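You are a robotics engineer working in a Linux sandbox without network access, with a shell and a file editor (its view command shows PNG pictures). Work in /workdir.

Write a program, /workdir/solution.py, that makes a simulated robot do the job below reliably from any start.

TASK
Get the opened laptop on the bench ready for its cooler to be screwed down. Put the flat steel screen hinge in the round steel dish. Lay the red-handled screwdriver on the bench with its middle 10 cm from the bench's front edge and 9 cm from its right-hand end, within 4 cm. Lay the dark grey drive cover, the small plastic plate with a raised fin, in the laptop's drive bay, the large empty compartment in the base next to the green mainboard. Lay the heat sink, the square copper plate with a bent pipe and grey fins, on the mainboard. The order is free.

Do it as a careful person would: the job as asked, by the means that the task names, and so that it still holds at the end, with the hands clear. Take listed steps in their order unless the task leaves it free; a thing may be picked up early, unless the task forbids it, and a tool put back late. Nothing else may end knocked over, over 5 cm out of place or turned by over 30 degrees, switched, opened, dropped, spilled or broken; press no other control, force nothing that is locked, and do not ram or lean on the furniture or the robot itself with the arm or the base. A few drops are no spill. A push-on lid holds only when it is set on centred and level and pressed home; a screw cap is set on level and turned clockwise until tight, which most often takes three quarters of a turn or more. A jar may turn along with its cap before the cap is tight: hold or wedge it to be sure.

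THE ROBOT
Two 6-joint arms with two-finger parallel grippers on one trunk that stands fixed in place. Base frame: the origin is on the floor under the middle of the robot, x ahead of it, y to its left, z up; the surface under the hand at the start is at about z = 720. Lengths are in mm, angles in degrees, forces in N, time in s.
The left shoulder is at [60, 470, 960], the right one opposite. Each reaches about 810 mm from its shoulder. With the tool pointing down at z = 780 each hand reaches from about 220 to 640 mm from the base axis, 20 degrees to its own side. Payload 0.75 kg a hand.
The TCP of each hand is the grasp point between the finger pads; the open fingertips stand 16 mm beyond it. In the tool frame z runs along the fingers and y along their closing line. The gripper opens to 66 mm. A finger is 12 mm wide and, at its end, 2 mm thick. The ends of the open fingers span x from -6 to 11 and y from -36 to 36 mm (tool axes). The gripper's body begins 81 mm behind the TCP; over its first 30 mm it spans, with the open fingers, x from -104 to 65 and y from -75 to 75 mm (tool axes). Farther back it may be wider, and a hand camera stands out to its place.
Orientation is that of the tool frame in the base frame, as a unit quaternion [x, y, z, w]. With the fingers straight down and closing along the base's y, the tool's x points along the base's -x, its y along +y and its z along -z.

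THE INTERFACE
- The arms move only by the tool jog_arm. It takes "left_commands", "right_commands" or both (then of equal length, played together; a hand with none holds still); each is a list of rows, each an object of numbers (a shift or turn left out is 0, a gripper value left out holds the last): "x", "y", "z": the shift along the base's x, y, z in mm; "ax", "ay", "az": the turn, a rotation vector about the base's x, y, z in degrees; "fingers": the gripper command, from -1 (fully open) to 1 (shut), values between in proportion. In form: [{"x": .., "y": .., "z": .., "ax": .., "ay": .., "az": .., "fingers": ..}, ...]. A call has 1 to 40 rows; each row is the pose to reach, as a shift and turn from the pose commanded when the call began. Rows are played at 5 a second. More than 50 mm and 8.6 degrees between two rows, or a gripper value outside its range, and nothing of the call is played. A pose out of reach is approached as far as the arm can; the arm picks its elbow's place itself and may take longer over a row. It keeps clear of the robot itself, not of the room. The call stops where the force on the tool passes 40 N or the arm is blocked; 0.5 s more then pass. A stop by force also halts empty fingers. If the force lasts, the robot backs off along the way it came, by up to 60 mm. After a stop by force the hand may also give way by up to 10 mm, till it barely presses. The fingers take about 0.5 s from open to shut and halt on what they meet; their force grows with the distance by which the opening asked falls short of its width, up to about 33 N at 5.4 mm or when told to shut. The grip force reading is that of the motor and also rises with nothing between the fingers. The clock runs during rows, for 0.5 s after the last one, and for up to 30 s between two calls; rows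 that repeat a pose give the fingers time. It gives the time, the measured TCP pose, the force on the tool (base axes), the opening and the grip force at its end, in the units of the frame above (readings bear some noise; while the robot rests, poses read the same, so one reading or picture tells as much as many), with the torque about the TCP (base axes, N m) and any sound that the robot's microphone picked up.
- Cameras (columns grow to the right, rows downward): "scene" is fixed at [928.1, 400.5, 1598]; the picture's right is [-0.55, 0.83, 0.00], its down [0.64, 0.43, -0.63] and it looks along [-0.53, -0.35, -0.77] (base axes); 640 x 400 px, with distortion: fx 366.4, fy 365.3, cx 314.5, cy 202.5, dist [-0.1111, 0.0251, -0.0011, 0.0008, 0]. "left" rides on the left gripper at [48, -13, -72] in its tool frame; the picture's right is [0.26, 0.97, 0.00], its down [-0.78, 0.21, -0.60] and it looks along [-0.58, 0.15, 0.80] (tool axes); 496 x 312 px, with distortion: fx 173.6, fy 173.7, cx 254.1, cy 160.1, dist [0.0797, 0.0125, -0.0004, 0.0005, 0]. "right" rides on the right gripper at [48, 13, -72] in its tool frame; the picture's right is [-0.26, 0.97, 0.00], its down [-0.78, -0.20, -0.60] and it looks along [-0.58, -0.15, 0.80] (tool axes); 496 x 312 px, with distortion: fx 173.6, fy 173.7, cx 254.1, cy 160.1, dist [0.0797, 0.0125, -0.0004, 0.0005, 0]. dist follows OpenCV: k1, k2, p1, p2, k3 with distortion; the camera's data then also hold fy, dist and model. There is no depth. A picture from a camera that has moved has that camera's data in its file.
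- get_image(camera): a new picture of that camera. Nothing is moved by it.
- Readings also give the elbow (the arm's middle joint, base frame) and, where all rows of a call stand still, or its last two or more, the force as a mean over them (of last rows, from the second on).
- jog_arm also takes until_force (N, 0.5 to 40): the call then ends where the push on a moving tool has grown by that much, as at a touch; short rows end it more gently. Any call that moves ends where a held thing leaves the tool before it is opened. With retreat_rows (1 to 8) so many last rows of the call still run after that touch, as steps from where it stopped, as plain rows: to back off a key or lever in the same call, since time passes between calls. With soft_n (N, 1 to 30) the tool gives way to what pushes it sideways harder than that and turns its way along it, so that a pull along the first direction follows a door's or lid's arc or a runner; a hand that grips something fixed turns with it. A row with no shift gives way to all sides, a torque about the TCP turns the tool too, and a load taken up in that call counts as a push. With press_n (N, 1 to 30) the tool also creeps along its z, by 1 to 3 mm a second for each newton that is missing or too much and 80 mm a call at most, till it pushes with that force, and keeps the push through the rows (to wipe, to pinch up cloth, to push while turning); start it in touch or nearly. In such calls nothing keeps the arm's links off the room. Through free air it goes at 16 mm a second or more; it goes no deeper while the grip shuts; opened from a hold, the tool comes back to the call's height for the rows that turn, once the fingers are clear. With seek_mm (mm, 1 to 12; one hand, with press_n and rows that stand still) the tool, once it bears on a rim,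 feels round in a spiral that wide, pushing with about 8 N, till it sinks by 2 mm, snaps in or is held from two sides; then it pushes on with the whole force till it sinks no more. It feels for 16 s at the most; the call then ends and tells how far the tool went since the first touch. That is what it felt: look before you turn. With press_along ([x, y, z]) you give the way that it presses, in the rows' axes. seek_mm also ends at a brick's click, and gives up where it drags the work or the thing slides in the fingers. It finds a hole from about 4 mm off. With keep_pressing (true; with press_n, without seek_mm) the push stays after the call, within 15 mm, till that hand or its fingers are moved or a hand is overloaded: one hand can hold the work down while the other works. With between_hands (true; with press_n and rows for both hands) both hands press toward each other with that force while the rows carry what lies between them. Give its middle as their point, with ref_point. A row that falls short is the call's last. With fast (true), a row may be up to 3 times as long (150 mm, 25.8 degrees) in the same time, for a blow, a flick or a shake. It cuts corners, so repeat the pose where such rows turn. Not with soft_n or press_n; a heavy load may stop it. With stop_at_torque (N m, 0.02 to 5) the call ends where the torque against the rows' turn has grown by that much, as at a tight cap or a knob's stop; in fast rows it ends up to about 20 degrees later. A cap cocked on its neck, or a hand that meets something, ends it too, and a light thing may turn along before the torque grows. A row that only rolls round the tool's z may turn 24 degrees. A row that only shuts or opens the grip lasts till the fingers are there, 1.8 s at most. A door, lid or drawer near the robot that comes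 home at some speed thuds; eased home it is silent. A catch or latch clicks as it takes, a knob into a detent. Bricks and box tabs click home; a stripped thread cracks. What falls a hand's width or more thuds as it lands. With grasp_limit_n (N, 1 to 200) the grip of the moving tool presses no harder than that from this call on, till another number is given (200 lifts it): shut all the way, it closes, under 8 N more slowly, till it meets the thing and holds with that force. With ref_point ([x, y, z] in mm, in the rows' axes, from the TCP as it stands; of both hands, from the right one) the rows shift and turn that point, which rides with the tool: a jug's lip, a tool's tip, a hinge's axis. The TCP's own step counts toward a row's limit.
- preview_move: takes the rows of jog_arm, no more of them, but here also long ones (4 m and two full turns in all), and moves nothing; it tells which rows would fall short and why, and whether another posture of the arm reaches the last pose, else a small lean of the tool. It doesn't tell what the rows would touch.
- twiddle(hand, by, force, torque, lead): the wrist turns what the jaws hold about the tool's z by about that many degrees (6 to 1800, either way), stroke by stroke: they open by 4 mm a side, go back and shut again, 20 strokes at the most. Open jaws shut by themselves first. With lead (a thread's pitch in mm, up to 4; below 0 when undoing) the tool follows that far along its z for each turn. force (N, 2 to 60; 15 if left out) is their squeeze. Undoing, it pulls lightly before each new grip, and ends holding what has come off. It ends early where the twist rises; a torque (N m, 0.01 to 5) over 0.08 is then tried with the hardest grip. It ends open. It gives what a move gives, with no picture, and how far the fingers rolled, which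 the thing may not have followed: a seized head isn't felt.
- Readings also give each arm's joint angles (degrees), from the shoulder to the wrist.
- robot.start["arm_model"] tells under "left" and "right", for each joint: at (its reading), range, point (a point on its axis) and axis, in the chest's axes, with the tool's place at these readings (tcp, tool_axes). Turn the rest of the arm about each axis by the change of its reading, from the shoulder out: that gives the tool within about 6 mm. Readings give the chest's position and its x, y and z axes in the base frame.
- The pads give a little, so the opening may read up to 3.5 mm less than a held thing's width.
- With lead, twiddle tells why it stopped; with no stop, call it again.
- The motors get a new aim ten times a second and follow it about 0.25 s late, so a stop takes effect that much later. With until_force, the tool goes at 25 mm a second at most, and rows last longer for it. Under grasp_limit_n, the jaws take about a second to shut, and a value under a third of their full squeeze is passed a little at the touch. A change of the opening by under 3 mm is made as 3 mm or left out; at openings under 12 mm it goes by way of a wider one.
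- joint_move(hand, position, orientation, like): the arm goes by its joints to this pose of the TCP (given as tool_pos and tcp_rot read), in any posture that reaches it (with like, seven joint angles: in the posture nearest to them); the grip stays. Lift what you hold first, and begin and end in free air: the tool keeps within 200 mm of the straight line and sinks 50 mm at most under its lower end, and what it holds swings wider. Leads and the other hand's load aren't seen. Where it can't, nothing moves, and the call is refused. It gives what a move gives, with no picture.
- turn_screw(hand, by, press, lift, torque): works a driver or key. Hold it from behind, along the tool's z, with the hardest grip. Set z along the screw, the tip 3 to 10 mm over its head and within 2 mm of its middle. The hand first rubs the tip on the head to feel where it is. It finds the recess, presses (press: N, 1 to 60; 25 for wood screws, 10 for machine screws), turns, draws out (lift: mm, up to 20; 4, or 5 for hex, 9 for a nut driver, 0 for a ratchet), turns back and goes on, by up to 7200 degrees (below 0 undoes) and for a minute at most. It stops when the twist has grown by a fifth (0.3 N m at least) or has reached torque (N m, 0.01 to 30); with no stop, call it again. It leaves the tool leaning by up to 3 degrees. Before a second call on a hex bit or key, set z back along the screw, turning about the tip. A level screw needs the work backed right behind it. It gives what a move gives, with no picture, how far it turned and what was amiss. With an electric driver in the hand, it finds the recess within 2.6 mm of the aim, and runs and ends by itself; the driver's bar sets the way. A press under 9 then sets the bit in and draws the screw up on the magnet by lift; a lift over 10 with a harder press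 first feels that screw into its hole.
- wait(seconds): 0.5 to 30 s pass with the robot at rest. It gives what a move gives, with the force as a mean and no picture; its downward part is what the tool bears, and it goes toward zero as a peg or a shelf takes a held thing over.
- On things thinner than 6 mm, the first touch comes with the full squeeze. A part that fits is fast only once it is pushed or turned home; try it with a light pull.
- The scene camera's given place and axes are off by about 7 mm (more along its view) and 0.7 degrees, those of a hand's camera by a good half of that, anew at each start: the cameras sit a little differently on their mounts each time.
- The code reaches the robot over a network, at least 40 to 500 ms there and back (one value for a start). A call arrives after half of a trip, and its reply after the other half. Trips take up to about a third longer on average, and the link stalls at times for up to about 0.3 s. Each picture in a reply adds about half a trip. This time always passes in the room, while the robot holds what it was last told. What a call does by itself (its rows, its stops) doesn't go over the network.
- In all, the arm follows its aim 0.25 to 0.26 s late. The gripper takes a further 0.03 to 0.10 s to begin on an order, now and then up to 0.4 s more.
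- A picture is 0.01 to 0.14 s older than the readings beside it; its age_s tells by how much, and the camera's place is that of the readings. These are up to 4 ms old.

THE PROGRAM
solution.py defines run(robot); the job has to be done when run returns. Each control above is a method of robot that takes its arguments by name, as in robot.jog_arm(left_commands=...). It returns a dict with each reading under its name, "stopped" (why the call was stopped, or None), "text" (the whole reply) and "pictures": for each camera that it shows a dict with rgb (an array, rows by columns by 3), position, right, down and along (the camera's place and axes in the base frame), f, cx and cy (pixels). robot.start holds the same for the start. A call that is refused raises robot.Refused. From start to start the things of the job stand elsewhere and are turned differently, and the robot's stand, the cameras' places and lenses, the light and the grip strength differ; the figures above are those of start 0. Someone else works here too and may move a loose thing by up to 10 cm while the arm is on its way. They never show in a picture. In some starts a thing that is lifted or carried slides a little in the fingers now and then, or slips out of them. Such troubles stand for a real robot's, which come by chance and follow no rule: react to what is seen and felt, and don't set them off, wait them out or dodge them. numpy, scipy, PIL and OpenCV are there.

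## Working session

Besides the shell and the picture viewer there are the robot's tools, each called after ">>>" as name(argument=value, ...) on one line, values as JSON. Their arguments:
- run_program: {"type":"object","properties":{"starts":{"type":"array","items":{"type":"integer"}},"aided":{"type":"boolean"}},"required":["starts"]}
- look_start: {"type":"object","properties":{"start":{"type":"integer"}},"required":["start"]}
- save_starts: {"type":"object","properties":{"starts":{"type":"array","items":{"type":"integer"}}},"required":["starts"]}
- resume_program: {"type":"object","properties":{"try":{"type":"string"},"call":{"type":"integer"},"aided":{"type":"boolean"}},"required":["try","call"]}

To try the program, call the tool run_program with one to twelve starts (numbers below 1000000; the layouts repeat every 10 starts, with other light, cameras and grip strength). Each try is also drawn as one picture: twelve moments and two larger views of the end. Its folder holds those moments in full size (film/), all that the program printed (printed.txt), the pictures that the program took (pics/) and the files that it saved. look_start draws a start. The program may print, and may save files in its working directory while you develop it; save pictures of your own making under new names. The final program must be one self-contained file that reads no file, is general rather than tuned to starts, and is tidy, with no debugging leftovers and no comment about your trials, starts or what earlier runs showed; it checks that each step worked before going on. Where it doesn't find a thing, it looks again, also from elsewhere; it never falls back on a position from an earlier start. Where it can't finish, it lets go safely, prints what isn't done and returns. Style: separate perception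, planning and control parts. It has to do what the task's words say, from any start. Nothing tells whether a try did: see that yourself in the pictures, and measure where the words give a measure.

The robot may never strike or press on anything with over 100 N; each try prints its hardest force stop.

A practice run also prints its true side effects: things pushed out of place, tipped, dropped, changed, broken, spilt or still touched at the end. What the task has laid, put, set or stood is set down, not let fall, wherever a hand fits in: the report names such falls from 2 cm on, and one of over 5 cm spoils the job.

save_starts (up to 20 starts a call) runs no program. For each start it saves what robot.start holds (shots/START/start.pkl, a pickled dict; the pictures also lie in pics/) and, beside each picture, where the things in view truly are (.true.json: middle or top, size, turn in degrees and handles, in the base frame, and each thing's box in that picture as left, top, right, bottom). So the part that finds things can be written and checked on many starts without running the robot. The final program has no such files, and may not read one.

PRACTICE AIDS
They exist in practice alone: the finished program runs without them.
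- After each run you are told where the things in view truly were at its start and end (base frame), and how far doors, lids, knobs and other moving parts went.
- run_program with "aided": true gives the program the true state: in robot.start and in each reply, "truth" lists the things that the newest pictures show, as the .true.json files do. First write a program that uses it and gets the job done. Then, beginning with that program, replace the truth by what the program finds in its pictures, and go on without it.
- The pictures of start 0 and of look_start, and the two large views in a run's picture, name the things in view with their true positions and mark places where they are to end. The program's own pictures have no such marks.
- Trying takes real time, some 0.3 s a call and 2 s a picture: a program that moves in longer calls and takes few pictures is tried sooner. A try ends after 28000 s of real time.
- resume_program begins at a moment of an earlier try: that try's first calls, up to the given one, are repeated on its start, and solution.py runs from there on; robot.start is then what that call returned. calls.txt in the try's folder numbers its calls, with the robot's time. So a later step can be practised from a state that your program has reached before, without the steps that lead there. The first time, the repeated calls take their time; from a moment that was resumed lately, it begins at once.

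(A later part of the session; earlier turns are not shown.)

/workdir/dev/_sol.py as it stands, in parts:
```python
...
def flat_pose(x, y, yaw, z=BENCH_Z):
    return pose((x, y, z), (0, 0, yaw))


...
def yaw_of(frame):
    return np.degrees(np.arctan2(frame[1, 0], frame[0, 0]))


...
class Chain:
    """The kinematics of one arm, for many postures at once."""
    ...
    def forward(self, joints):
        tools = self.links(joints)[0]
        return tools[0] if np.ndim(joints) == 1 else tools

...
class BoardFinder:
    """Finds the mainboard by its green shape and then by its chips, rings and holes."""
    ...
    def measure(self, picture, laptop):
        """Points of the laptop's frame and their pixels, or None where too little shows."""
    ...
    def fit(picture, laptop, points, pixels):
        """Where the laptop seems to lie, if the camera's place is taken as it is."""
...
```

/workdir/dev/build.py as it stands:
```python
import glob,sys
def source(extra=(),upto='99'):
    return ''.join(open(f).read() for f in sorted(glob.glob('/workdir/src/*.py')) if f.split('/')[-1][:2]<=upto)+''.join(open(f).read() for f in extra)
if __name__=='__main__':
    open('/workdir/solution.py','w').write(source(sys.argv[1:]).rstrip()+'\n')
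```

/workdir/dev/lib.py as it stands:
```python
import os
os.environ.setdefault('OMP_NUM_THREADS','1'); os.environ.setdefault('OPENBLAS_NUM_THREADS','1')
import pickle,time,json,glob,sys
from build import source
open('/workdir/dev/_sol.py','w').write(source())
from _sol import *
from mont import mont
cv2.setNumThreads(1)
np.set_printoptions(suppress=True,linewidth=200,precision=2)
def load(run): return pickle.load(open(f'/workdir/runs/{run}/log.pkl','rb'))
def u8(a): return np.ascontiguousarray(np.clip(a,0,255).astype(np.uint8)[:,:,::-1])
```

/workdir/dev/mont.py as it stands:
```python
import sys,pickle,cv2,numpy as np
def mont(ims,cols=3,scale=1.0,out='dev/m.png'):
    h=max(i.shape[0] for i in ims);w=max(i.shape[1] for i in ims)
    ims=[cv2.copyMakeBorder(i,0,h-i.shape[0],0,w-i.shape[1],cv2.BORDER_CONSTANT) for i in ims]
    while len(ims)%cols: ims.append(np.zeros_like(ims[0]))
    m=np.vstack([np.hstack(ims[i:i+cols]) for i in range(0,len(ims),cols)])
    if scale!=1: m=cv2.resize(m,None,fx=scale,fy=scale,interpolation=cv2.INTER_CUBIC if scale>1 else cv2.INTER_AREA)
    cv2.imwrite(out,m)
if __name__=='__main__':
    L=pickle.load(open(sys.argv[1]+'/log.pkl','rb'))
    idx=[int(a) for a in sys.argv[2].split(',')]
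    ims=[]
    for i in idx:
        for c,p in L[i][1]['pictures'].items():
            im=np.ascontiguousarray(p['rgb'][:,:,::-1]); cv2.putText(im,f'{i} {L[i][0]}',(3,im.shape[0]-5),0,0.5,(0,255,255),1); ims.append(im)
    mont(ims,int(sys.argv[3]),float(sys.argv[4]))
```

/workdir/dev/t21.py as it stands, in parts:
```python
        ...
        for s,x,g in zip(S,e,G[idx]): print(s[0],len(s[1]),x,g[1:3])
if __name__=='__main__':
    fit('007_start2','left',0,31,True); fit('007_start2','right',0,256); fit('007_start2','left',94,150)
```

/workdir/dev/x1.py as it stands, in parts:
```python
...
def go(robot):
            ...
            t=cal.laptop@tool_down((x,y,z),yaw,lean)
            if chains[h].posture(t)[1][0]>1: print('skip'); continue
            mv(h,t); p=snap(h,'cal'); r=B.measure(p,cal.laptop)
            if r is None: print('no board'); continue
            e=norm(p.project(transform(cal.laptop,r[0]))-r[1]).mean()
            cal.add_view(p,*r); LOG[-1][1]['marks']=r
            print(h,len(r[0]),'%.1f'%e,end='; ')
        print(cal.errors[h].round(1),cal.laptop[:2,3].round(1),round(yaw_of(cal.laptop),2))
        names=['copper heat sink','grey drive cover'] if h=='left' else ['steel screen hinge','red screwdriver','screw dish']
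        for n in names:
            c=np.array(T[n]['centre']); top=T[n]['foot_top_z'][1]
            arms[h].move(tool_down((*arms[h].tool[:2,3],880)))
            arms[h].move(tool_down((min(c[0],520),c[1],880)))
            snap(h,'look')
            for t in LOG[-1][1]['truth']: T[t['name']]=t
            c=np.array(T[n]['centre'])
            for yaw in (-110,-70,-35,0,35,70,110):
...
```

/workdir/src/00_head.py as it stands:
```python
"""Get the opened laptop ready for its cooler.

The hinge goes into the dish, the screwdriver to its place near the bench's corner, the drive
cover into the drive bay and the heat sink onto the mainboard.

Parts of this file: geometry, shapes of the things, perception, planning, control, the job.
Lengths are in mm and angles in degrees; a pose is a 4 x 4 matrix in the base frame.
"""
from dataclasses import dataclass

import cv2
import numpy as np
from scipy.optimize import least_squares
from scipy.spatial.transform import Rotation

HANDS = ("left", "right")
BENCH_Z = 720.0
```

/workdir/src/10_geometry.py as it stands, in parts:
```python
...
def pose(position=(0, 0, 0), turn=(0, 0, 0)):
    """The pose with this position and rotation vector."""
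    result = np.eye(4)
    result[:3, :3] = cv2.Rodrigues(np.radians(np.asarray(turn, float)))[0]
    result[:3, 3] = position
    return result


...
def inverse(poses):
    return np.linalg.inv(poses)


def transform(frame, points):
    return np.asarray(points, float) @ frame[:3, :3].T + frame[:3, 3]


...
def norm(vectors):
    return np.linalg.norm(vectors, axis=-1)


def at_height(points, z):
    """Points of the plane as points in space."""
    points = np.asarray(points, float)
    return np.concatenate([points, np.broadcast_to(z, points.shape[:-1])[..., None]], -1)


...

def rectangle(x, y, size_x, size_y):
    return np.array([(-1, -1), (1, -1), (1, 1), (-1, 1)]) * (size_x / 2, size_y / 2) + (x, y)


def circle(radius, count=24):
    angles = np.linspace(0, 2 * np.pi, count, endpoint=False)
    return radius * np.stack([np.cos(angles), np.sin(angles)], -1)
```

View /workdir/dev/m.png

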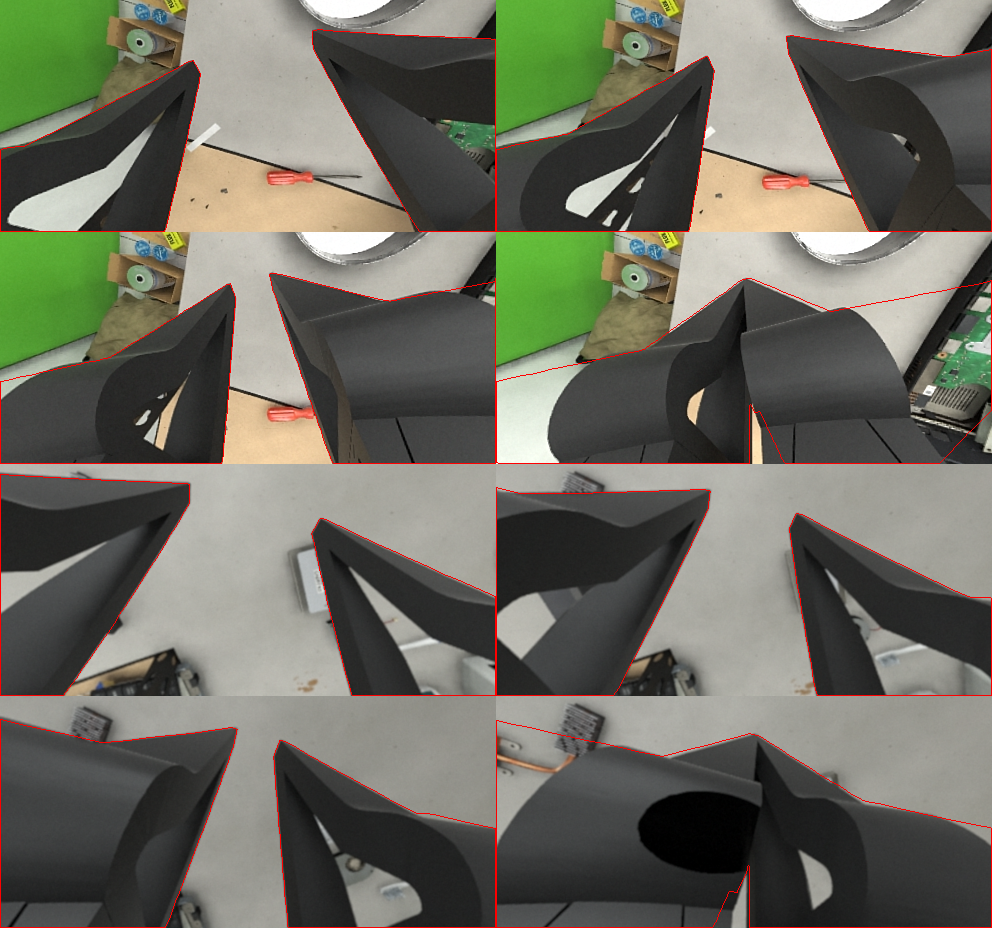

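```bash
cd /workdir; cat > src/21_things.py <<'E'
# What sets a part off from its ground: the weights of being redder, darker and brighter.
REDDER, DARKER, GREY, ANY = (1, 0, 0), (0, 1, 0), (1, 1, 0), (1, 1, 1)


def prism(outline, bottom, top):
    return np.vstack([at_height(outline, bottom), at_height(outline, top)])


def rod(start, end, radius, end_radius=None):
    """A round bar that is not upright."""
    side = np.cross(np.subtract(end, start), (0, 0, 1))
    up = np.cross(side, np.subtract(end, start))
    ring = circle(1, 8) @ np.array([side / norm(side), up / norm(up)])
    return np.vstack([start + radius * ring, end + (end_radius or radius) * ring])


# A finger in the tool's frame, with y counted from its pad.
FINGER = np.array([(-2.3, 0, 16), (-2.3, 2.7, 16), (7.3, 0, 16), (7.3, 2.7, 16), (-29.3, 7.5, -58),
                   (-17.3, 34.8, -58), (24.3, 7.5, -58), (22.3, 34.8, -58)])
KNUCKLE = rod((21.9, 6.6, -51.4), (21.9, 47.8, -51.4), 7)
FINGERTIP = np.array([2.5, 0, 16])
FULL_OPENING = 66.0


def both_fingers(part, opening):
    return [(part + (0, opening / 2, 0)) * (1, side, 1) for side in (-1, 1)]


E
cat > src/30_picture.py <<'E'
# ======================================================================================
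# Perception: pictures
# ======================================================================================

def camera_frame(data):
    frame = pose(data["position"])
    axes = np.transpose([data["right"], data["down"], data["along"]])
    frame[:3, :3] = Rotation.from_matrix(axes).as_matrix()
    return frame


class Picture:
    """One picture with its camera's place, which the calibration may put right."""

    def __init__(self, data, hand=None, joints=None):
        self.rgb = np.asarray(data["rgb"], np.float32)
        self.focal = np.array([data["f"], data.get("fy", data["f"])])
        self.centre = np.array([data["cx"], data["cy"]])
        self.dist = np.array(data.get("dist", np.zeros(5)), float)
        self.frame = camera_frame(data)
        self.hand, self.joints = hand, joints
        self.clear = np.ones(self.rgb.shape[:2], np.float32)
        red, green, _ = np.moveaxis(self.rgb, -1, 0)
        self.tints = np.dstack([6 * (red - green) / (red + green + 30),
                                -2.5 * np.log(self.rgb.mean(2) + 15)])

    def lens(self, local):
        """The pixels of points given in the camera's own axes."""
        depth = np.maximum(local[..., 2], 1.0)
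        x, y = local[..., 0] / depth, local[..., 1] / depth
        k1, k2, p1, p2, k3 = self.dist
        r2 = np.minimum(x * x + y * y, 3.0)
        gain = 1 + r2 * (k1 + r2 * (k2 + r2 * k3))
        u = x * gain + 2 * p1 * x * y + p2 * (r2 + 2 * x * x)
        v = y * gain + p1 * (r2 + 2 * y * y) + 2 * p2 * x * y
        return np.stack([u, v], -1) * self.focal + self.centre

    def project(self, points):
        return self.lens((points - self.frame[:3, 3]) @ self.frame[:3, :3])

    def hide(self, body, margin=2):
        """Marks what a convex body in the base frame covers as not in view."""
        local = transform(inverse(self.frame), body)
        if local[:, 2].min() < 3:
            return
        corners = local[convex_order(local[:, :2] / local[:, 2:])]
        rim = np.linspace(corners, np.roll(corners, -1, 0), 30, axis=1).reshape(-1, 3)
        pixels = np.clip(self.lens(rim), -3000, 3000).round().astype(np.int32)
        cv2.fillPoly(self.clear, [pixels], 0)
        cv2.polylines(self.clear, [pixels], True, 0, 2 * margin)

    def read(self, image, pixels):
        """The image's values at these pixels; zero beyond its border."""
        grid = pixels.reshape(-1, pixels.shape[-2], 2).astype(np.float32)
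        values = cv2.remap(image, grid, None, cv2.INTER_LINEAR)
        return values.reshape(pixels.shape[:-1] + image.shape[2:])

    def sample(self, points, image=None):
        """The colours at these points in space, and whether they are in view."""
        pixels = self.project(points)
        seen = self.read(self.clear, pixels) > 0.99
        return self.read(self.rgb if image is None else image, pixels), seen

    def sharpness(self, points):
        """Pixels per mm on a level surface at these points."""
        depth = np.maximum((points - self.frame[:3, 3]) @ self.frame[:3, 2], 1.0)
        return self.focal[0] * np.sqrt(np.abs(self.frame[2, 3] - points[..., 2]) / depth ** 3)


def plane_grid(frame, half_x, half_y, step):
    """Points on the frame's xy plane: rows follow its x and columns its y."""
    xs, ys = (np.arange(-int(half / step), int(half / step) + 1) * step for half in (half_x, half_y))
    return transform(frame, at_height(np.stack(np.meshgrid(xs, ys, indexing="ij"), -1), 0.0))


class Drawing:
    """A square top view that is drawn in mm about its middle."""

    def __init__(self, half, step, channels=()):
        self.step, self.middle = step, int(half / step)
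        self.image = np.zeros((2 * self.middle + 1,) * 2 + channels, np.uint8)

    def polygon(self, outline, colour):
        pixels = (np.asarray(outline)[:, 1::-1] / self.step + self.middle) * 16
        cv2.fillPoly(self.image, [pixels.round().astype(np.int32)], colour, shift=4)

    def box(self, x, y, size_x, size_y, colour):
        self.polygon(rectangle(x, y, size_x, size_y), colour)

    def disc(self, x, y, radius, colour):
        self.polygon(circle(radius) + (x, y), colour)


def ramp(values, low, high):
    return np.clip((values - low) / (high - low), 0, 1).astype(np.float32)


def greenness(rgb):
    red, green, blue = np.moveaxis(rgb, -1, 0)
    return ramp((green - red) / (green + 15), 0.1, 0.3) * ramp(blue / (green + 1), 0.3, 0.45)


def peak(scores):
    """The row and column of the highest score, finer than a pixel, or None at the border."""
    row, column = np.unravel_index(np.argmax(scores), scores.shape)
    if not (0 < row < scores.shape[0] - 1 and 0 < column < scores.shape[1] - 1):
        return None
    lines = scores[row - 1:row + 2, column], scores[row, column - 1:column + 2]
    return np.add((row, column), [(a - c) / (2 * (a - 2 * b + c) - 1e-9) for a, b, c in lines])


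E
python3 - <<'E'
s=open('/workdir/src/10_geometry.py').read()
s=s.replace('''    """The pose with this position and rotation vector."""
    result = np.eye(4)
    result[:3, :3] = cv2.Rodrigues(np.radians(np.asarray(turn, float)))[0]
    result[:3, 3] = position
    return result
''','''    """The pose with this position and rotation vector; rows of them give as many poses."""
    position, turn = np.broadcast_arrays(position, turn)
    result = np.tile(np.eye(4), turn.shape[:-1] + (1, 1))
    result[..., :3, :3] = Rotation.from_rotvec(np.radians(turn)).as_matrix()
    result[..., :3, 3] = position
    return result
''')
s=s.replace('''    return np.asarray(points, float) @ frame[:3, :3].T + frame[:3, 3]
''','''    """The points in the base frame; with many frames, one set of points for each."""
    origin = frame[:3, 3] if frame.ndim == 2 else frame[:, None, :3, 3]
    return np.asarray(points, float) @ np.swapaxes(frame[..., :3, :3], -1, -2) + origin
''')
s=s.replace('''def rectangle(''','''def convex_order(points):
    """The indices of the corners of these points' hull in the plane, anticlockwise."""
    return cv2.convexHull(np.float32(points), returnPoints=False)[:, 0]


def rectangle(''')
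open('/workdir/src/10_geometry.py','w').write(s)
E
cat > src/33_outline.py <<'E'
# ======================================================================================
# Perception: things by their outlines
# ======================================================================================

class Outline:
    """Points on the outline of convex parts as one picture sees them, in the thing's own frame."""

    def __init__(self, parts, picture, place, spacing):
        self.picture = picture
        eye = transform(inverse(place), picture.frame[:3, 3])
        view = self.view_axes(eye, np.vstack([corners for corners, _ in parts]).mean(0))

        def flat(points):
            local = (points - eye) @ view
            return local[:, :2] / local[:, 2:]

        hulls = [corners[convex_order(flat(corners))] for corners, _ in parts]
        rows = []
        for hull, (corners, tint) in zip(hulls, parts):
            points, normals = self.along_edges(hull, eye, spacing)
            free = np.ones(len(points), bool)
            for other in hulls:
                if other is not hull:
                    free &= ~inside(flat(other), flat(points + 0.8 * normals))
            depth = -np.einsum("pck,pk->pc", corners - points[:, None], normals).min(1) / 2
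            rows.append(np.c_[points, normals, np.tile(tint, (len(points), 1)), depth][free])
        self.points, self.normals, self.tints, self.depth = np.hsplit(np.vstack(rows), [3, 6, 9])
        self.pixel = norm(eye) / picture.focal[0]

    @staticmethod
    def view_axes(eye, middle):
        along = (middle - eye) / norm(middle - eye)
        right = np.cross(np.eye(3)[np.argmin(np.abs(along))], along)
        right /= norm(right)
        return np.transpose([right, np.cross(along, right), along])

    @staticmethod
    def along_edges(hull, eye, spacing):
        """Evenly spread points on a closed line, and their outward normals across the view."""
        edges = np.roll(hull, -1, 0) - hull
        normals = np.cross(edges, hull - eye)
        lengths = norm(normals) / norm(hull - eye)
        marks = np.arange(spacing / 2, lengths.sum(), spacing)
        edge = np.searchsorted(np.cumsum(lengths), marks)
        share = 1 - (np.cumsum(lengths)[edge] - marks) / lengths[edge]
        return hull[edge] + share[:, None] * edges[edge], normals[edge] / norm(normals[edge])[:, None]

    def contrast(self, places, gap):
        """For each pose, the sum of the contrasts across the outline and the points in view."""
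        gap = max(gap, 1.1 * self.pixel)
        sides = (self.points - np.minimum(gap, self.depth) * self.normals,
                 self.points + gap * self.normals)
        (inner, inner_seen), (outer, outer_seen) = (
            self.picture.sample(transform(places, side), self.picture.tints) for side in sides)
        steps = (inner - outer)[..., [0, 1, 1]] * (1, 1, -1)
        best = np.where(self.tints > 0, steps * self.tints, -0.5).max(-1)
        seen = inner_seen & outer_seen
        return (np.tanh(best) * seen).sum(-1), seen.sum(-1)


def inside(polygon, points):
    """Which points lie in an anticlockwise convex polygon."""
    edges, offsets = np.roll(polygon, -1, 0) - polygon, points[:, None] - polygon
    return (edges[:, 0] * offsets[..., 1] > edges[:, 1] * offsets[..., 0]).all(1)


@dataclass
class Sighting:
    """A pose, the mean contrast along its outline there, and the share of that which is in view."""
    place: np.ndarray
    quality: float
    share: float


def outline_scores(outlines, places, gap):
    """Scores of poses; what is out of view counts as a weak match, and so draws little."""
    sums, counts = np.sum([outline.contrast(places, gap) for outline in outlines], 0)
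    total = sum(len(outline.points) for outline in outlines)
    return (sums + 0.3 * (total - counts)) / total, sums / np.maximum(counts, 1), counts / total


def refine(parts, pictures, place, spread, spacing=2.5, pull=0.002):
    """The best pose near the given one; spread is the doubt along and about the thing's axes."""
    random = np.random.default_rng(0)
    spread = np.asarray(spread, float)
    mean, shape = np.zeros(6), np.eye(6)
    for gap in spread[:3].max() * 0.62 ** np.arange(8):
        guess = place @ pose(*np.split(mean * spread, 2))
        outlines = [Outline(parts, picture, guess, spacing) for picture in pictures]
        draws = mean + random.normal(size=(140, 6)) @ shape.T * (spread > 0)
        places = place @ pose(*np.hsplit(draws * spread, 2))
        scores = outline_scores(outlines, places, gap)[0] - pull * (draws ** 2).sum(1)
        best = draws[np.argsort(-scores)[:14]]
        shape = np.linalg.cholesky(0.8 * (best - mean).T @ (best - mean) / 14 + 0.15 * shape @ shape.T)
        mean = best.mean(0)
    place = place @ pose(*np.split(mean * spread, 2))
    _, quality, share = outline_scores(outlines, place[None], 1.0)
    return Sighting(place, quality[0], share[0])


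E
cd dev; cat > t24.py <<'E'
from lib import *
import copy
L=load('007_start2'); errors,lap,mounts=L[0][1]['cal']
tipparts=[(p,DARKER) for p in both_fingers(np.vstack([FINGER[:4],FINGER[:4]+0.5*(FINGER[4:]-FINGER[:4])]),66)]
for h,sets in (('right',[(344,),(346,),(178,),(178,182,186),(210,),(0,)]),('left',[(155,),(157,),(5,),(5,9,13),(44,),(0,)])):
    for ids in sets:
        ps=[Picture(L[i][1]['pictures'][h]) for i in ids]
        for p in ps: p.frame=mounts[h]
        t=time.time(); s=refine(tipparts,ps,np.eye(4),(5,5,5,0,0,0),1.5); 
        print(h,ids,-s.place[:3,3],round(s.quality,2),round(s.share,2),round(time.time()-t,2))
E
python3 t24.py
```

```text
right (344,) [-1.83  0.42  1.53] 0.61 1.0 0.13
right (346,) [-1.65  0.52  0.69] 0.65 1.0 0.1
right (178,) [-1.64  0.45  0.39] 0.55 1.0 0.09
right (178, 182, 186) [-1.66  0.54  0.4 ] 0.51 1.0 0.26
right (210,) [-1.55  0.57  0.59] 0.5 1.0 0.09
right (0,) [-1.86  0.5   0.51] 0.49 1.0 0.09
left (155,) [-8.49  2.11  8.73] 0.66 1.0 0.08
left (157,) [-8.4   2.01  8.46] 0.67 1.0 0.07
left (5,) [-8.41  1.95  8.63] 0.5 1.0 0.08
left (5, 9, 13) [-8.36  1.92  8.21] 0.46 1.0 0.24
left (44,) [-8.4   2.06  8.54] 0.67 1.0 0.07
left (0,) [-10.47   4.82  15.42] 0.4 0.97 0.07
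```

```bash
cd /workdir; git init -q . 2>/dev/null; mv src/33_outline.py src/32_outline.py; mv src/32_calib.py src/33_calib.py; cat > src/33_calib.py <<'E'
# ======================================================================================
# Perception: the arms' calibration
# ======================================================================================

class Calibration:
    """The joints' offsets, the hand cameras' mounts and the laptop's pose that fit all views."""

    SPREAD = np.array([1.5, 0.8, 0.8, 3, 1.5, 3, 0.2, 0.2, 0.2, 0.3, 0.3, 0.3])
    LAPTOP_SPREAD = np.array([20, 20, 3.0])

    def __init__(self, chains, mounts, laptop):
        self.chains, self.mounts = chains, dict(mounts)
        self.errors = {hand: np.zeros(12) for hand in HANDS}
        self.laptop = laptop
        self.views = []

    def offsets(self, hand):
        return self.errors[hand][:6]

    def mount(self, hand, errors=None):
        errors = self.errors[hand] if errors is None else errors
        return pose(FINGERTIP + errors[6:9], errors[9:]) @ pose(-FINGERTIP) @ self.mounts[hand]

    def tool(self, hand, joints):
        return self.chains[hand].forward(joints + self.offsets(hand))

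    def camera(self, hand, joints):
        return self.tool(hand, joints) @ self.mount(hand)

    def see_fingers(self, hand, pictures):
        """Shifts the camera's mount so that the open fingers lie where these pictures show them."""
        ends = np.vstack([FINGER[:4], (FINGER[:4] + FINGER[4:]) / 2])
        parts = [(end, DARKER) for end in both_fingers(ends, FULL_OPENING)]
        views = [copy.copy(picture) for picture in pictures]
        for view in views:
            view.frame, view.clear = self.mounts[hand], np.ones_like(view.clear)
        for doubt in (5, 2):
            shift = refine(parts, views, np.eye(4), (doubt,) * 3 + (0,) * 3, 1.5).place
            for view in views:
                view.frame = inverse(shift) @ view.frame
        self.mounts[hand] = views[0].frame

    def add_view(self, picture, points, pixels):
        self.views.append((picture, points, pixels))
        self.refit()

    def refit(self):
        first = self.laptop

        def residuals(values):
            laptop = first @ flat_pose(*values[24:], 0)
            parts = [values / np.r_[self.SPREAD, self.SPREAD, self.LAPTOP_SPREAD]]
            for hand, errors in zip(HANDS, values[:24].reshape(2, 12)):
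                views = [view for view in self.views if view[0].hand == hand]
                if not views:
                    continue
                mount = self.mount(hand, errors)
                joints = np.array([picture.joints for picture, _, _ in views]) + errors[:6]
                into_camera = inverse(self.chains[hand].forward(joints) @ mount) @ laptop
                for (picture, points, pixels), frame in zip(views, into_camera):
                    parts.append((picture.lens(transform(frame, points)) - pixels).ravel())
            return np.concatenate(parts)

        start = np.r_[self.errors["left"], self.errors["right"], 0, 0, 0]
        values = least_squares(residuals, start, loss="soft_l1", f_scale=2, max_nfev=25).x
        self.errors = dict(zip(HANDS, values[:24].reshape(2, 12)))
        self.laptop = first @ flat_pose(*values[24:], 0)


E
sed -i 's/^from dataclasses import dataclass/import copy\nfrom dataclasses import dataclass/' src/00_head.py; rm -rf .git
cd dev; cat > t25.py <<'E'
from lib import *
L=load('007_start2'); errors,lap,mounts=L[0][1]['cal']; st=L[0][1]
chains={h:Chain(st['arm_model'][h],st['chest position']) for h in HANDS}
cal=Calibration(chains,mounts,lap); B=BoardFinder()
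P={}
for i,(tag,r) in enumerate(L):
    if 'q' in r:
        h=list(r['pictures'])[0]; P[i]=Picture(r['pictures'][h],h,r['q']); P[i].tag=tag; P[i].opening=r['opening']
for h in HANDS: cal.see_fingers(h,[p for p in P.values() if p.hand==h and p.tag=='cal'][:4])
def upd():
    for p in P.values():
        p.frame=cal.mount(p.hand); p.clear[:]=1
        for part in (FINGER,KNUCKLE):
            for b in both_fingers(part,p.opening): p.hide(b)
        p.frame=cal.camera(p.hand,p.joints)
upd()
for i,p in P.items():
    if i>290 or p.tag not in('cal','steel screen hinge','look'): continue
    p.frame=cal.camera(p.hand,p.joints); r=B.measure(p,cal.laptop)
    if r is None: print(i,'none'); continue
    e=norm(p.project(transform(cal.laptop,r[0]))-r[1]).mean(); t=time.time(); cal.add_view(p,*r); p.marks=r
    print(i,p.hand,len(r[0]),'%.1f'%e,cal.laptop[:2,3],'%.2f'%yaw_of(cal.laptop),cal.errors[p.hand],'%.1f'%(time.time()-t))
upd()
for p,a,b in cal.views: print('%.2f'%norm(p.project(transform(cal.laptop,a))-b).mean(),end=' ')
pickle.dump((P,cal.laptop),open('P007.pkl','wb'))
E
python3 t25.py
```

```text
5 left 19 11.5 [393.8   66.38] -0.60 [-0.26 -0.29 -0.01  2.38  1.29  0.62  0.    0.   -0.   -0.03  0.04 -0.01] 0.1
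9 left 17 2.5 [395.47  64.99] -2.98 [-0.54 -0.5   0.37  2.18  1.05 -2.01  0.09 -0.04 -0.01  0.22  0.59  0.02] 0.1
13 left 10 0.9 [394.07  63.8 ] -3.11 [-0.13 -0.46  0.34  1.89  1.   -1.58  0.17  0.01 -0.02  0.22  0.61  0.01] 0.1
17 left 16 2.2 [392.51  62.94] -1.52 [ 0.3  -0.4   0.27  1.66  0.89  0.46  0.19 -0.11 -0.06  0.38  0.64  0.01] 0.1
20 left 16 1.1 [392.8   63.77] -0.98 [ 0.17 -0.39  0.25  1.75  0.95  0.79  0.37 -0.06 -0.07  0.46  0.63 -0.  ] 0.1
24 none
29 left 19 0.4 [393.06  64.61] -0.87 [ 0.06 -0.37  0.25  1.8   1.03  0.79  0.53 -0.06 -0.08  0.51  0.53 -0.  ] 0.1
32 none
93 none
178 right 16 12.1 [398.39  68.97] -0.14 [ 0.94  0.05  0.21 -3.64  0.82 -0.87  0.   -0.   -0.    0.03 -0.03 -0.01] 0.4
182 right 16 1.4 [396.22  67.1 ] -0.45 [ 1.31  0.24 -0.03 -4.03  1.36 -0.19  0.05  0.02  0.01 -0.03  0.18 -0.  ] 0.3
186 right 21 1.1 [397.04  67.81] -0.39 [ 1.42  0.22  0.12 -4.34  1.1  -0.11  0.15  0.07  0.01 -0.21  0.2  -0.01] 0.1
190 right 18 0.7 [397.18  67.9 ] -0.30 [ 1.34  0.26 -0.01 -4.21  1.26 -0.39  0.2   0.09  0.03 -0.3   0.14 -0.01] 0.2
194 right 15 0.3 [397.31  67.98] -0.23 [ 1.33  0.26 -0.01 -4.25  1.22 -0.46  0.24  0.12  0.03 -0.3   0.15 -0.02] 0.2
198 right 19 0.5 [398.16  68.71] -0.09 [ 1.27  0.37 -0.18 -4.27  1.17 -0.64  0.3   0.14  0.03 -0.27  0.16 -0.02] 0.2
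203 right 11 0.9 [397.19  67.87] -0.21 [ 1.33  0.18  0.17 -4.25  1.05 -0.45  0.4   0.11  0.03 -0.24  0.17 -0.01] 0.4
206 right 15 0.2 [397.31  67.96] -0.19 [ 1.32  0.2   0.13 -4.26  1.06 -0.48  0.4   0.11  0.03 -0.25  0.18 -0.02] 0.2
210 none
214 none
216 right 11 1.0 [397.39  68.08] -0.26 [ 1.31  0.29 -0.09 -4.21  1.26 -0.41  0.37  0.13  0.1  -0.26  0.18 -0.02] 0.5
220 right 10 1.3 [397.55  68.15] -0.12 [ 1.33  0.36 -0.2  -4.31  1.34 -0.51  0.47  0.1   0.18 -0.27  0.13 -0.01] 0.3
224 right 13 0.7 [397.14  67.8 ] -0.18 [ 1.32  0.33 -0.16 -4.23  1.4  -0.47  0.55  0.09  0.21 -0.27  0.06 -0.01] 0.3
228 right 11 0.5 [397.16  67.8 ] -0.15 [ 1.32  0.35 -0.19 -4.25  1.42 -0.49  0.56  0.11  0.24 -0.26  0.05 -0.02] 0.3
232 right 11 0.4 [397.08  67.73] -0.16 [ 1.32  0.37 -0.22 -4.24  1.47 -0.49  0.6   0.09  0.25 -0.28  0.03 -0.01] 0.4
236 right 18 0.6 [397.09  67.71] -0.11 [ 1.32  0.36 -0.2  -4.25  1.46 -0.52  0.59  0.14  0.31 -0.27  0.01 -0.02] 0.3
239 right 13 0.4 [397.14  67.76] -0.10 [ 1.33  0.34 -0.16 -4.27  1.42 -0.52  0.54  0.16  0.33 -0.26  0.03 -0.02] 0.4
243 right 12 0.4 [397.17  67.78] -0.10 [ 1.33  0.33 -0.15 -4.27  1.4  -0.53  0.54  0.19  0.34 -0.24  0.03 -0.02] 0.5
247 right 12 0.3 [397.16  67.78] -0.09 [ 1.33  0.33 -0.15 -4.27  1.41 -0.53  0.55  0.19  0.35 -0.24  0.02 -0.02] 0.2
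251 right 9 1.0 [397.22  67.86] -0.14 [ 1.32  0.33 -0.18 -4.27  1.42 -0.49  0.68  0.23  0.39 -0.22  0.01 -0.03] 0.4
255 right 13 0.3 [397.26  67.9 ] -0.15 [ 1.32  0.33 -0.18 -4.27  1.4  -0.47  0.68  0.24  0.37 -0.22  0.01 -0.03] 0.3
260 none
0.61 0.26 0.55 0.50 0.30 0.33 0.27 0.25 0.26 0.25 0.21 0.30 0.59 0.26 0.53 0.77 0.45 0.36 0.41 0.49 0.31 0.41 0.36 0.68 0.29 
```

```bash
cd /workdir/dev; cat > t26.py <<'E'
from lib import *
P,lap=pickle.load(open('P007.pkl','rb')); B=BoardFinder()
V=[p for p in P.values() if p.tag=='steel screen hinge' or (p.tag=='cal' and p.hand=='right')]
for p in V:
    if hasattr(p,'marks'):
        l,_=B.fit(p,lap,*p.marks); p.frame=inverse(l)@p.frame
    else: p.frame=inverse(lap)@p.frame
ims=[]
for z in (16,17.5,19,21):
    g=plane_grid(pose((-86,-125,z)),40,30,0.125)[::-1,::-1]
    S=[];W=[]
    for p in V:
        c,s=p.sample(g); W.append(s*p.sharpness(g)**4); S.append(c)
    W=np.array(W)[...,None]; im=u8((np.array(S)*W).sum(0)/W.sum(0))
    for x in range(-120,-49,10): r=int((-46-x)*8); cv2.line(im,(0,r),(8,r),(0,0,255)); cv2.putText(im,str(x),(8,r+4),0,0.4,(0,0,255))
    for y in range(-150,-99,10): c=int((-95-y)*8); cv2.line(im,(c,0),(c,8),(0,0,255)); cv2.putText(im,str(y),(c-15,20),0,0.4,(0,0,255))
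    cv2.putText(im,f'z={z}',(200,630),0,0.6,(0,255,255),2); ims.append(im)
mont(ims,4,0.85,'m.png')
ims=[]
for p in V:
    if p.tag!='steel screen hinge': continue
    u=p.project(np.array([-86,-120,18.])).astype(int); im=u8(p.rgb); im=cv2.copyMakeBorder(im,60,60,60,60,cv2.BORDER_CONSTANT)[u[1]+10:u[1]+110,u[0]+10:u[0]+110]
    ims.append(cv2.resize(im,None,fx=4,fy=4,interpolation=cv2.INTER_CUBIC))
mont([ims[k] for k in (0,1,3,5,7,9,11,12)],4,1,'m0.png')
E
python3 t26.py
```

```text
(no output)
```

View /workdir/dev/m.png

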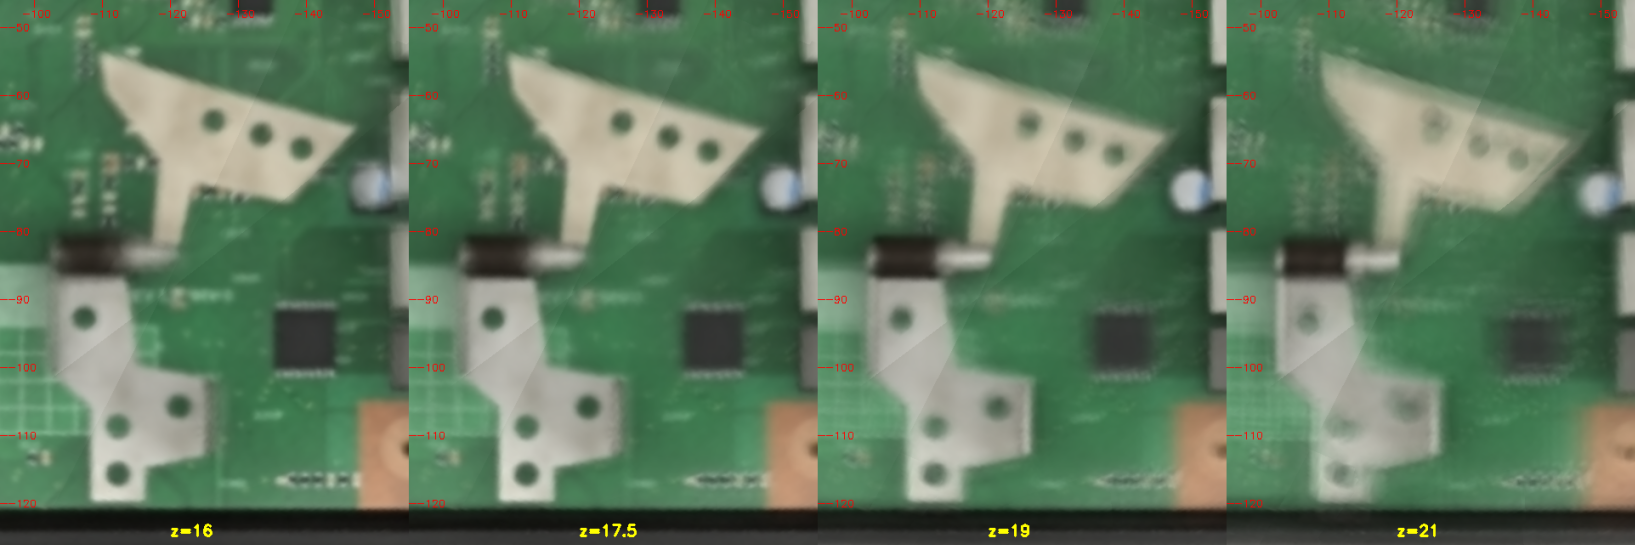

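View /workdir/dev/m0.png

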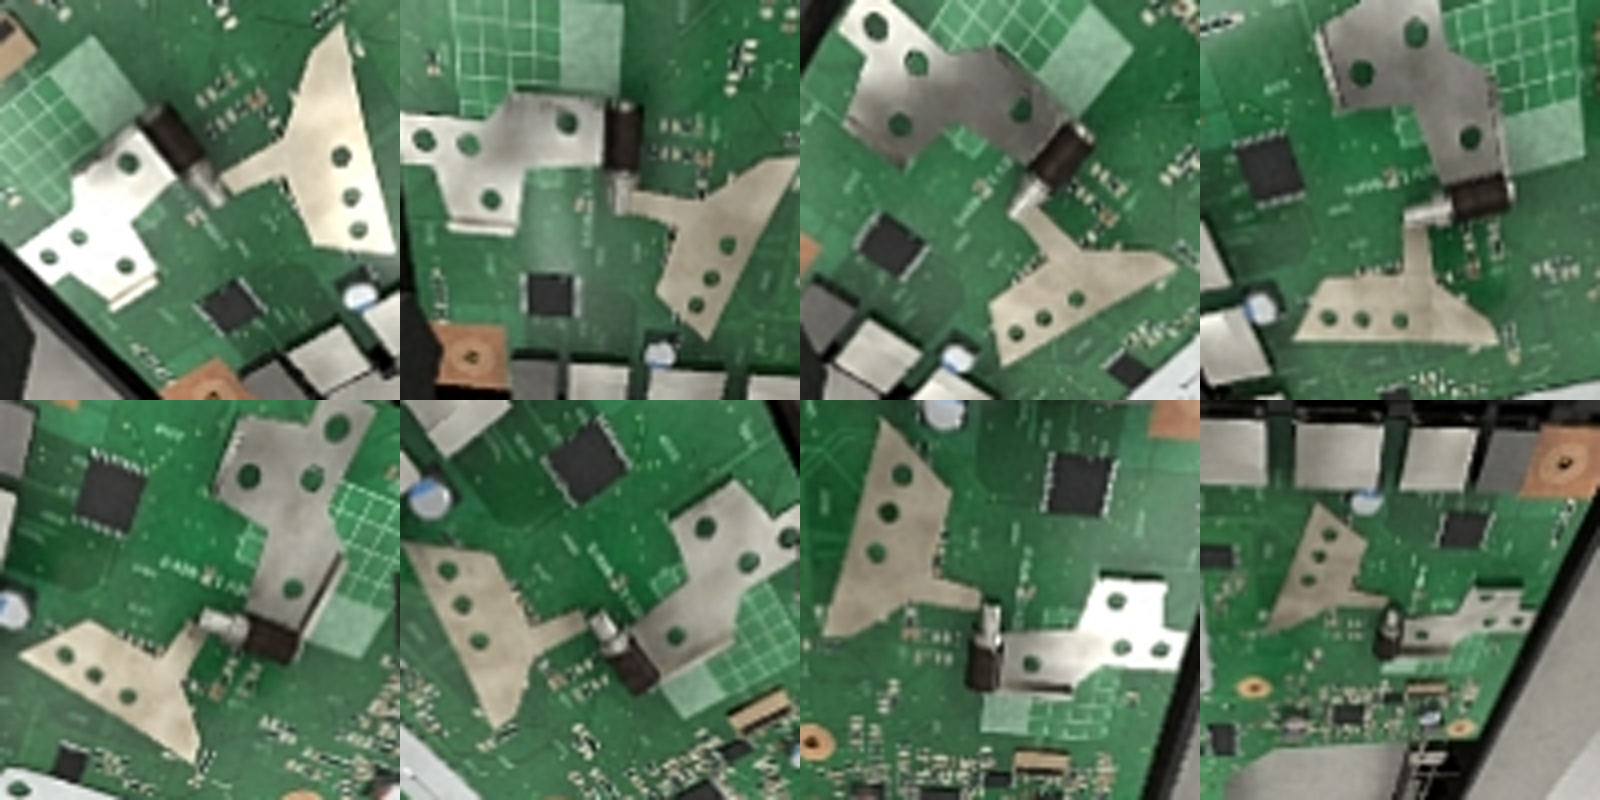

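```bash
cd /workdir/dev; cat > t27.py <<'E'
from lib import *
P,lap=pickle.load(open('P007.pkl','rb')); L=load('007_start2')
def truth(i,n):
    return [t for t in L[i][1]['truth'] if t['name']==n][0]
def ortho(V,F,z,hx,hy,k=5,pw=4):
    g=plane_grid(F@pose((0,0,z)),hx,hy,1/k).transpose(1,0,2)[::-1]
    S=[];W=[]
    for p in V:
        c,s=p.sample(g); W.append(s*p.sharpness(g)**pw+1e-9); S.append(c)
    W=np.array(W)[...,None]; im=u8((np.array(S)*W).sum(0)/W.sum(0))
    for x in range(-hx//10*10,hx,10): c=int((x+hx)*k); cv2.line(im,(c,0),(c,8),(0,0,255)); cv2.putText(im,str(x),(c-12,20),0,0.35,(0,0,255))
    for y in range(-hy//10*10,hy,10): r=int((hy-y)*k); cv2.line(im,(0,r),(8,r),(0,0,255)); cv2.putText(im,str(y),(8,r+4),0,0.35,(0,0,255))
    cv2.putText(im,f'z={z}',(40,im.shape[0]-8),0,0.6,(255,0,0),2); return im
if __name__=='__main__':
    t=truth(97,'grey drive cover'); print(t); F=flat_pose(*t['centre'][:2],t['yaw'])
    V=[p for p in P.values() if p.tag=='grey drive cover']
    ims=[ortho(V,F,z,70,50) for z in (2,26)]
    t=truth(69,'copper heat sink'); print(t); F=flat_pose(*t['centre'][:2],t['yaw'])
    V=[p for p in P.values() if p.tag in('copper heat sink','grey drive cover','look') and p.hand=='left']
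    ims+=[ortho(V,F,z,78,70) for z in (4,11)]
    mont(ims,2,1,'m.png')
    t=truth(264,'red screwdriver'); print(t); F=flat_pose(*t['centre'][:2],t['yaw'])
    V=[p for i,p in P.items() if p.tag=='red screwdriver']
    ims=[ortho(V,F,z,85,25,6) for z in (5,9)]
    mont(ims,1,1,'m0.png')
    ims=[]
    for i in (264,268,280,284,304,308):
        p=P[i]; u=p.project(F[:3,3]).astype(int); ims.append(cv2.copyMakeBorder(u8(p.rgb),150,150,150,150,cv2.BORDER_CONSTANT)[u[1]+60:u[1]+240,u[0]+10:u[0]+290])
    mont(ims,3,1.8,'m1.png')
E
python3 t27.py
```

```text
{'name': 'grey drive cover', 'centre': [475.0, 379.0, 733.0], 'size': [100.0, 66.0, 26.0], 'yaw': 175.0, 'tilt': 0, 'foot_top_z': [720.0, 746.0]}
{'name': 'copper heat sink', 'centre': [339.0, 394.0, 725.0], 'size': [130.0, 115.0, 12.0], 'yaw': 46.0, 'tilt': 0, 'foot_top_z': [719.0, 731.0]}
{'name': 'red screwdriver', 'centre': [585.0, -194.0, 729.0], 'size': [145.0, 17.0, 19.0], 'yaw': -67.0, 'tilt': 1, 'foot_top_z': [719.0, 739.0]}
```

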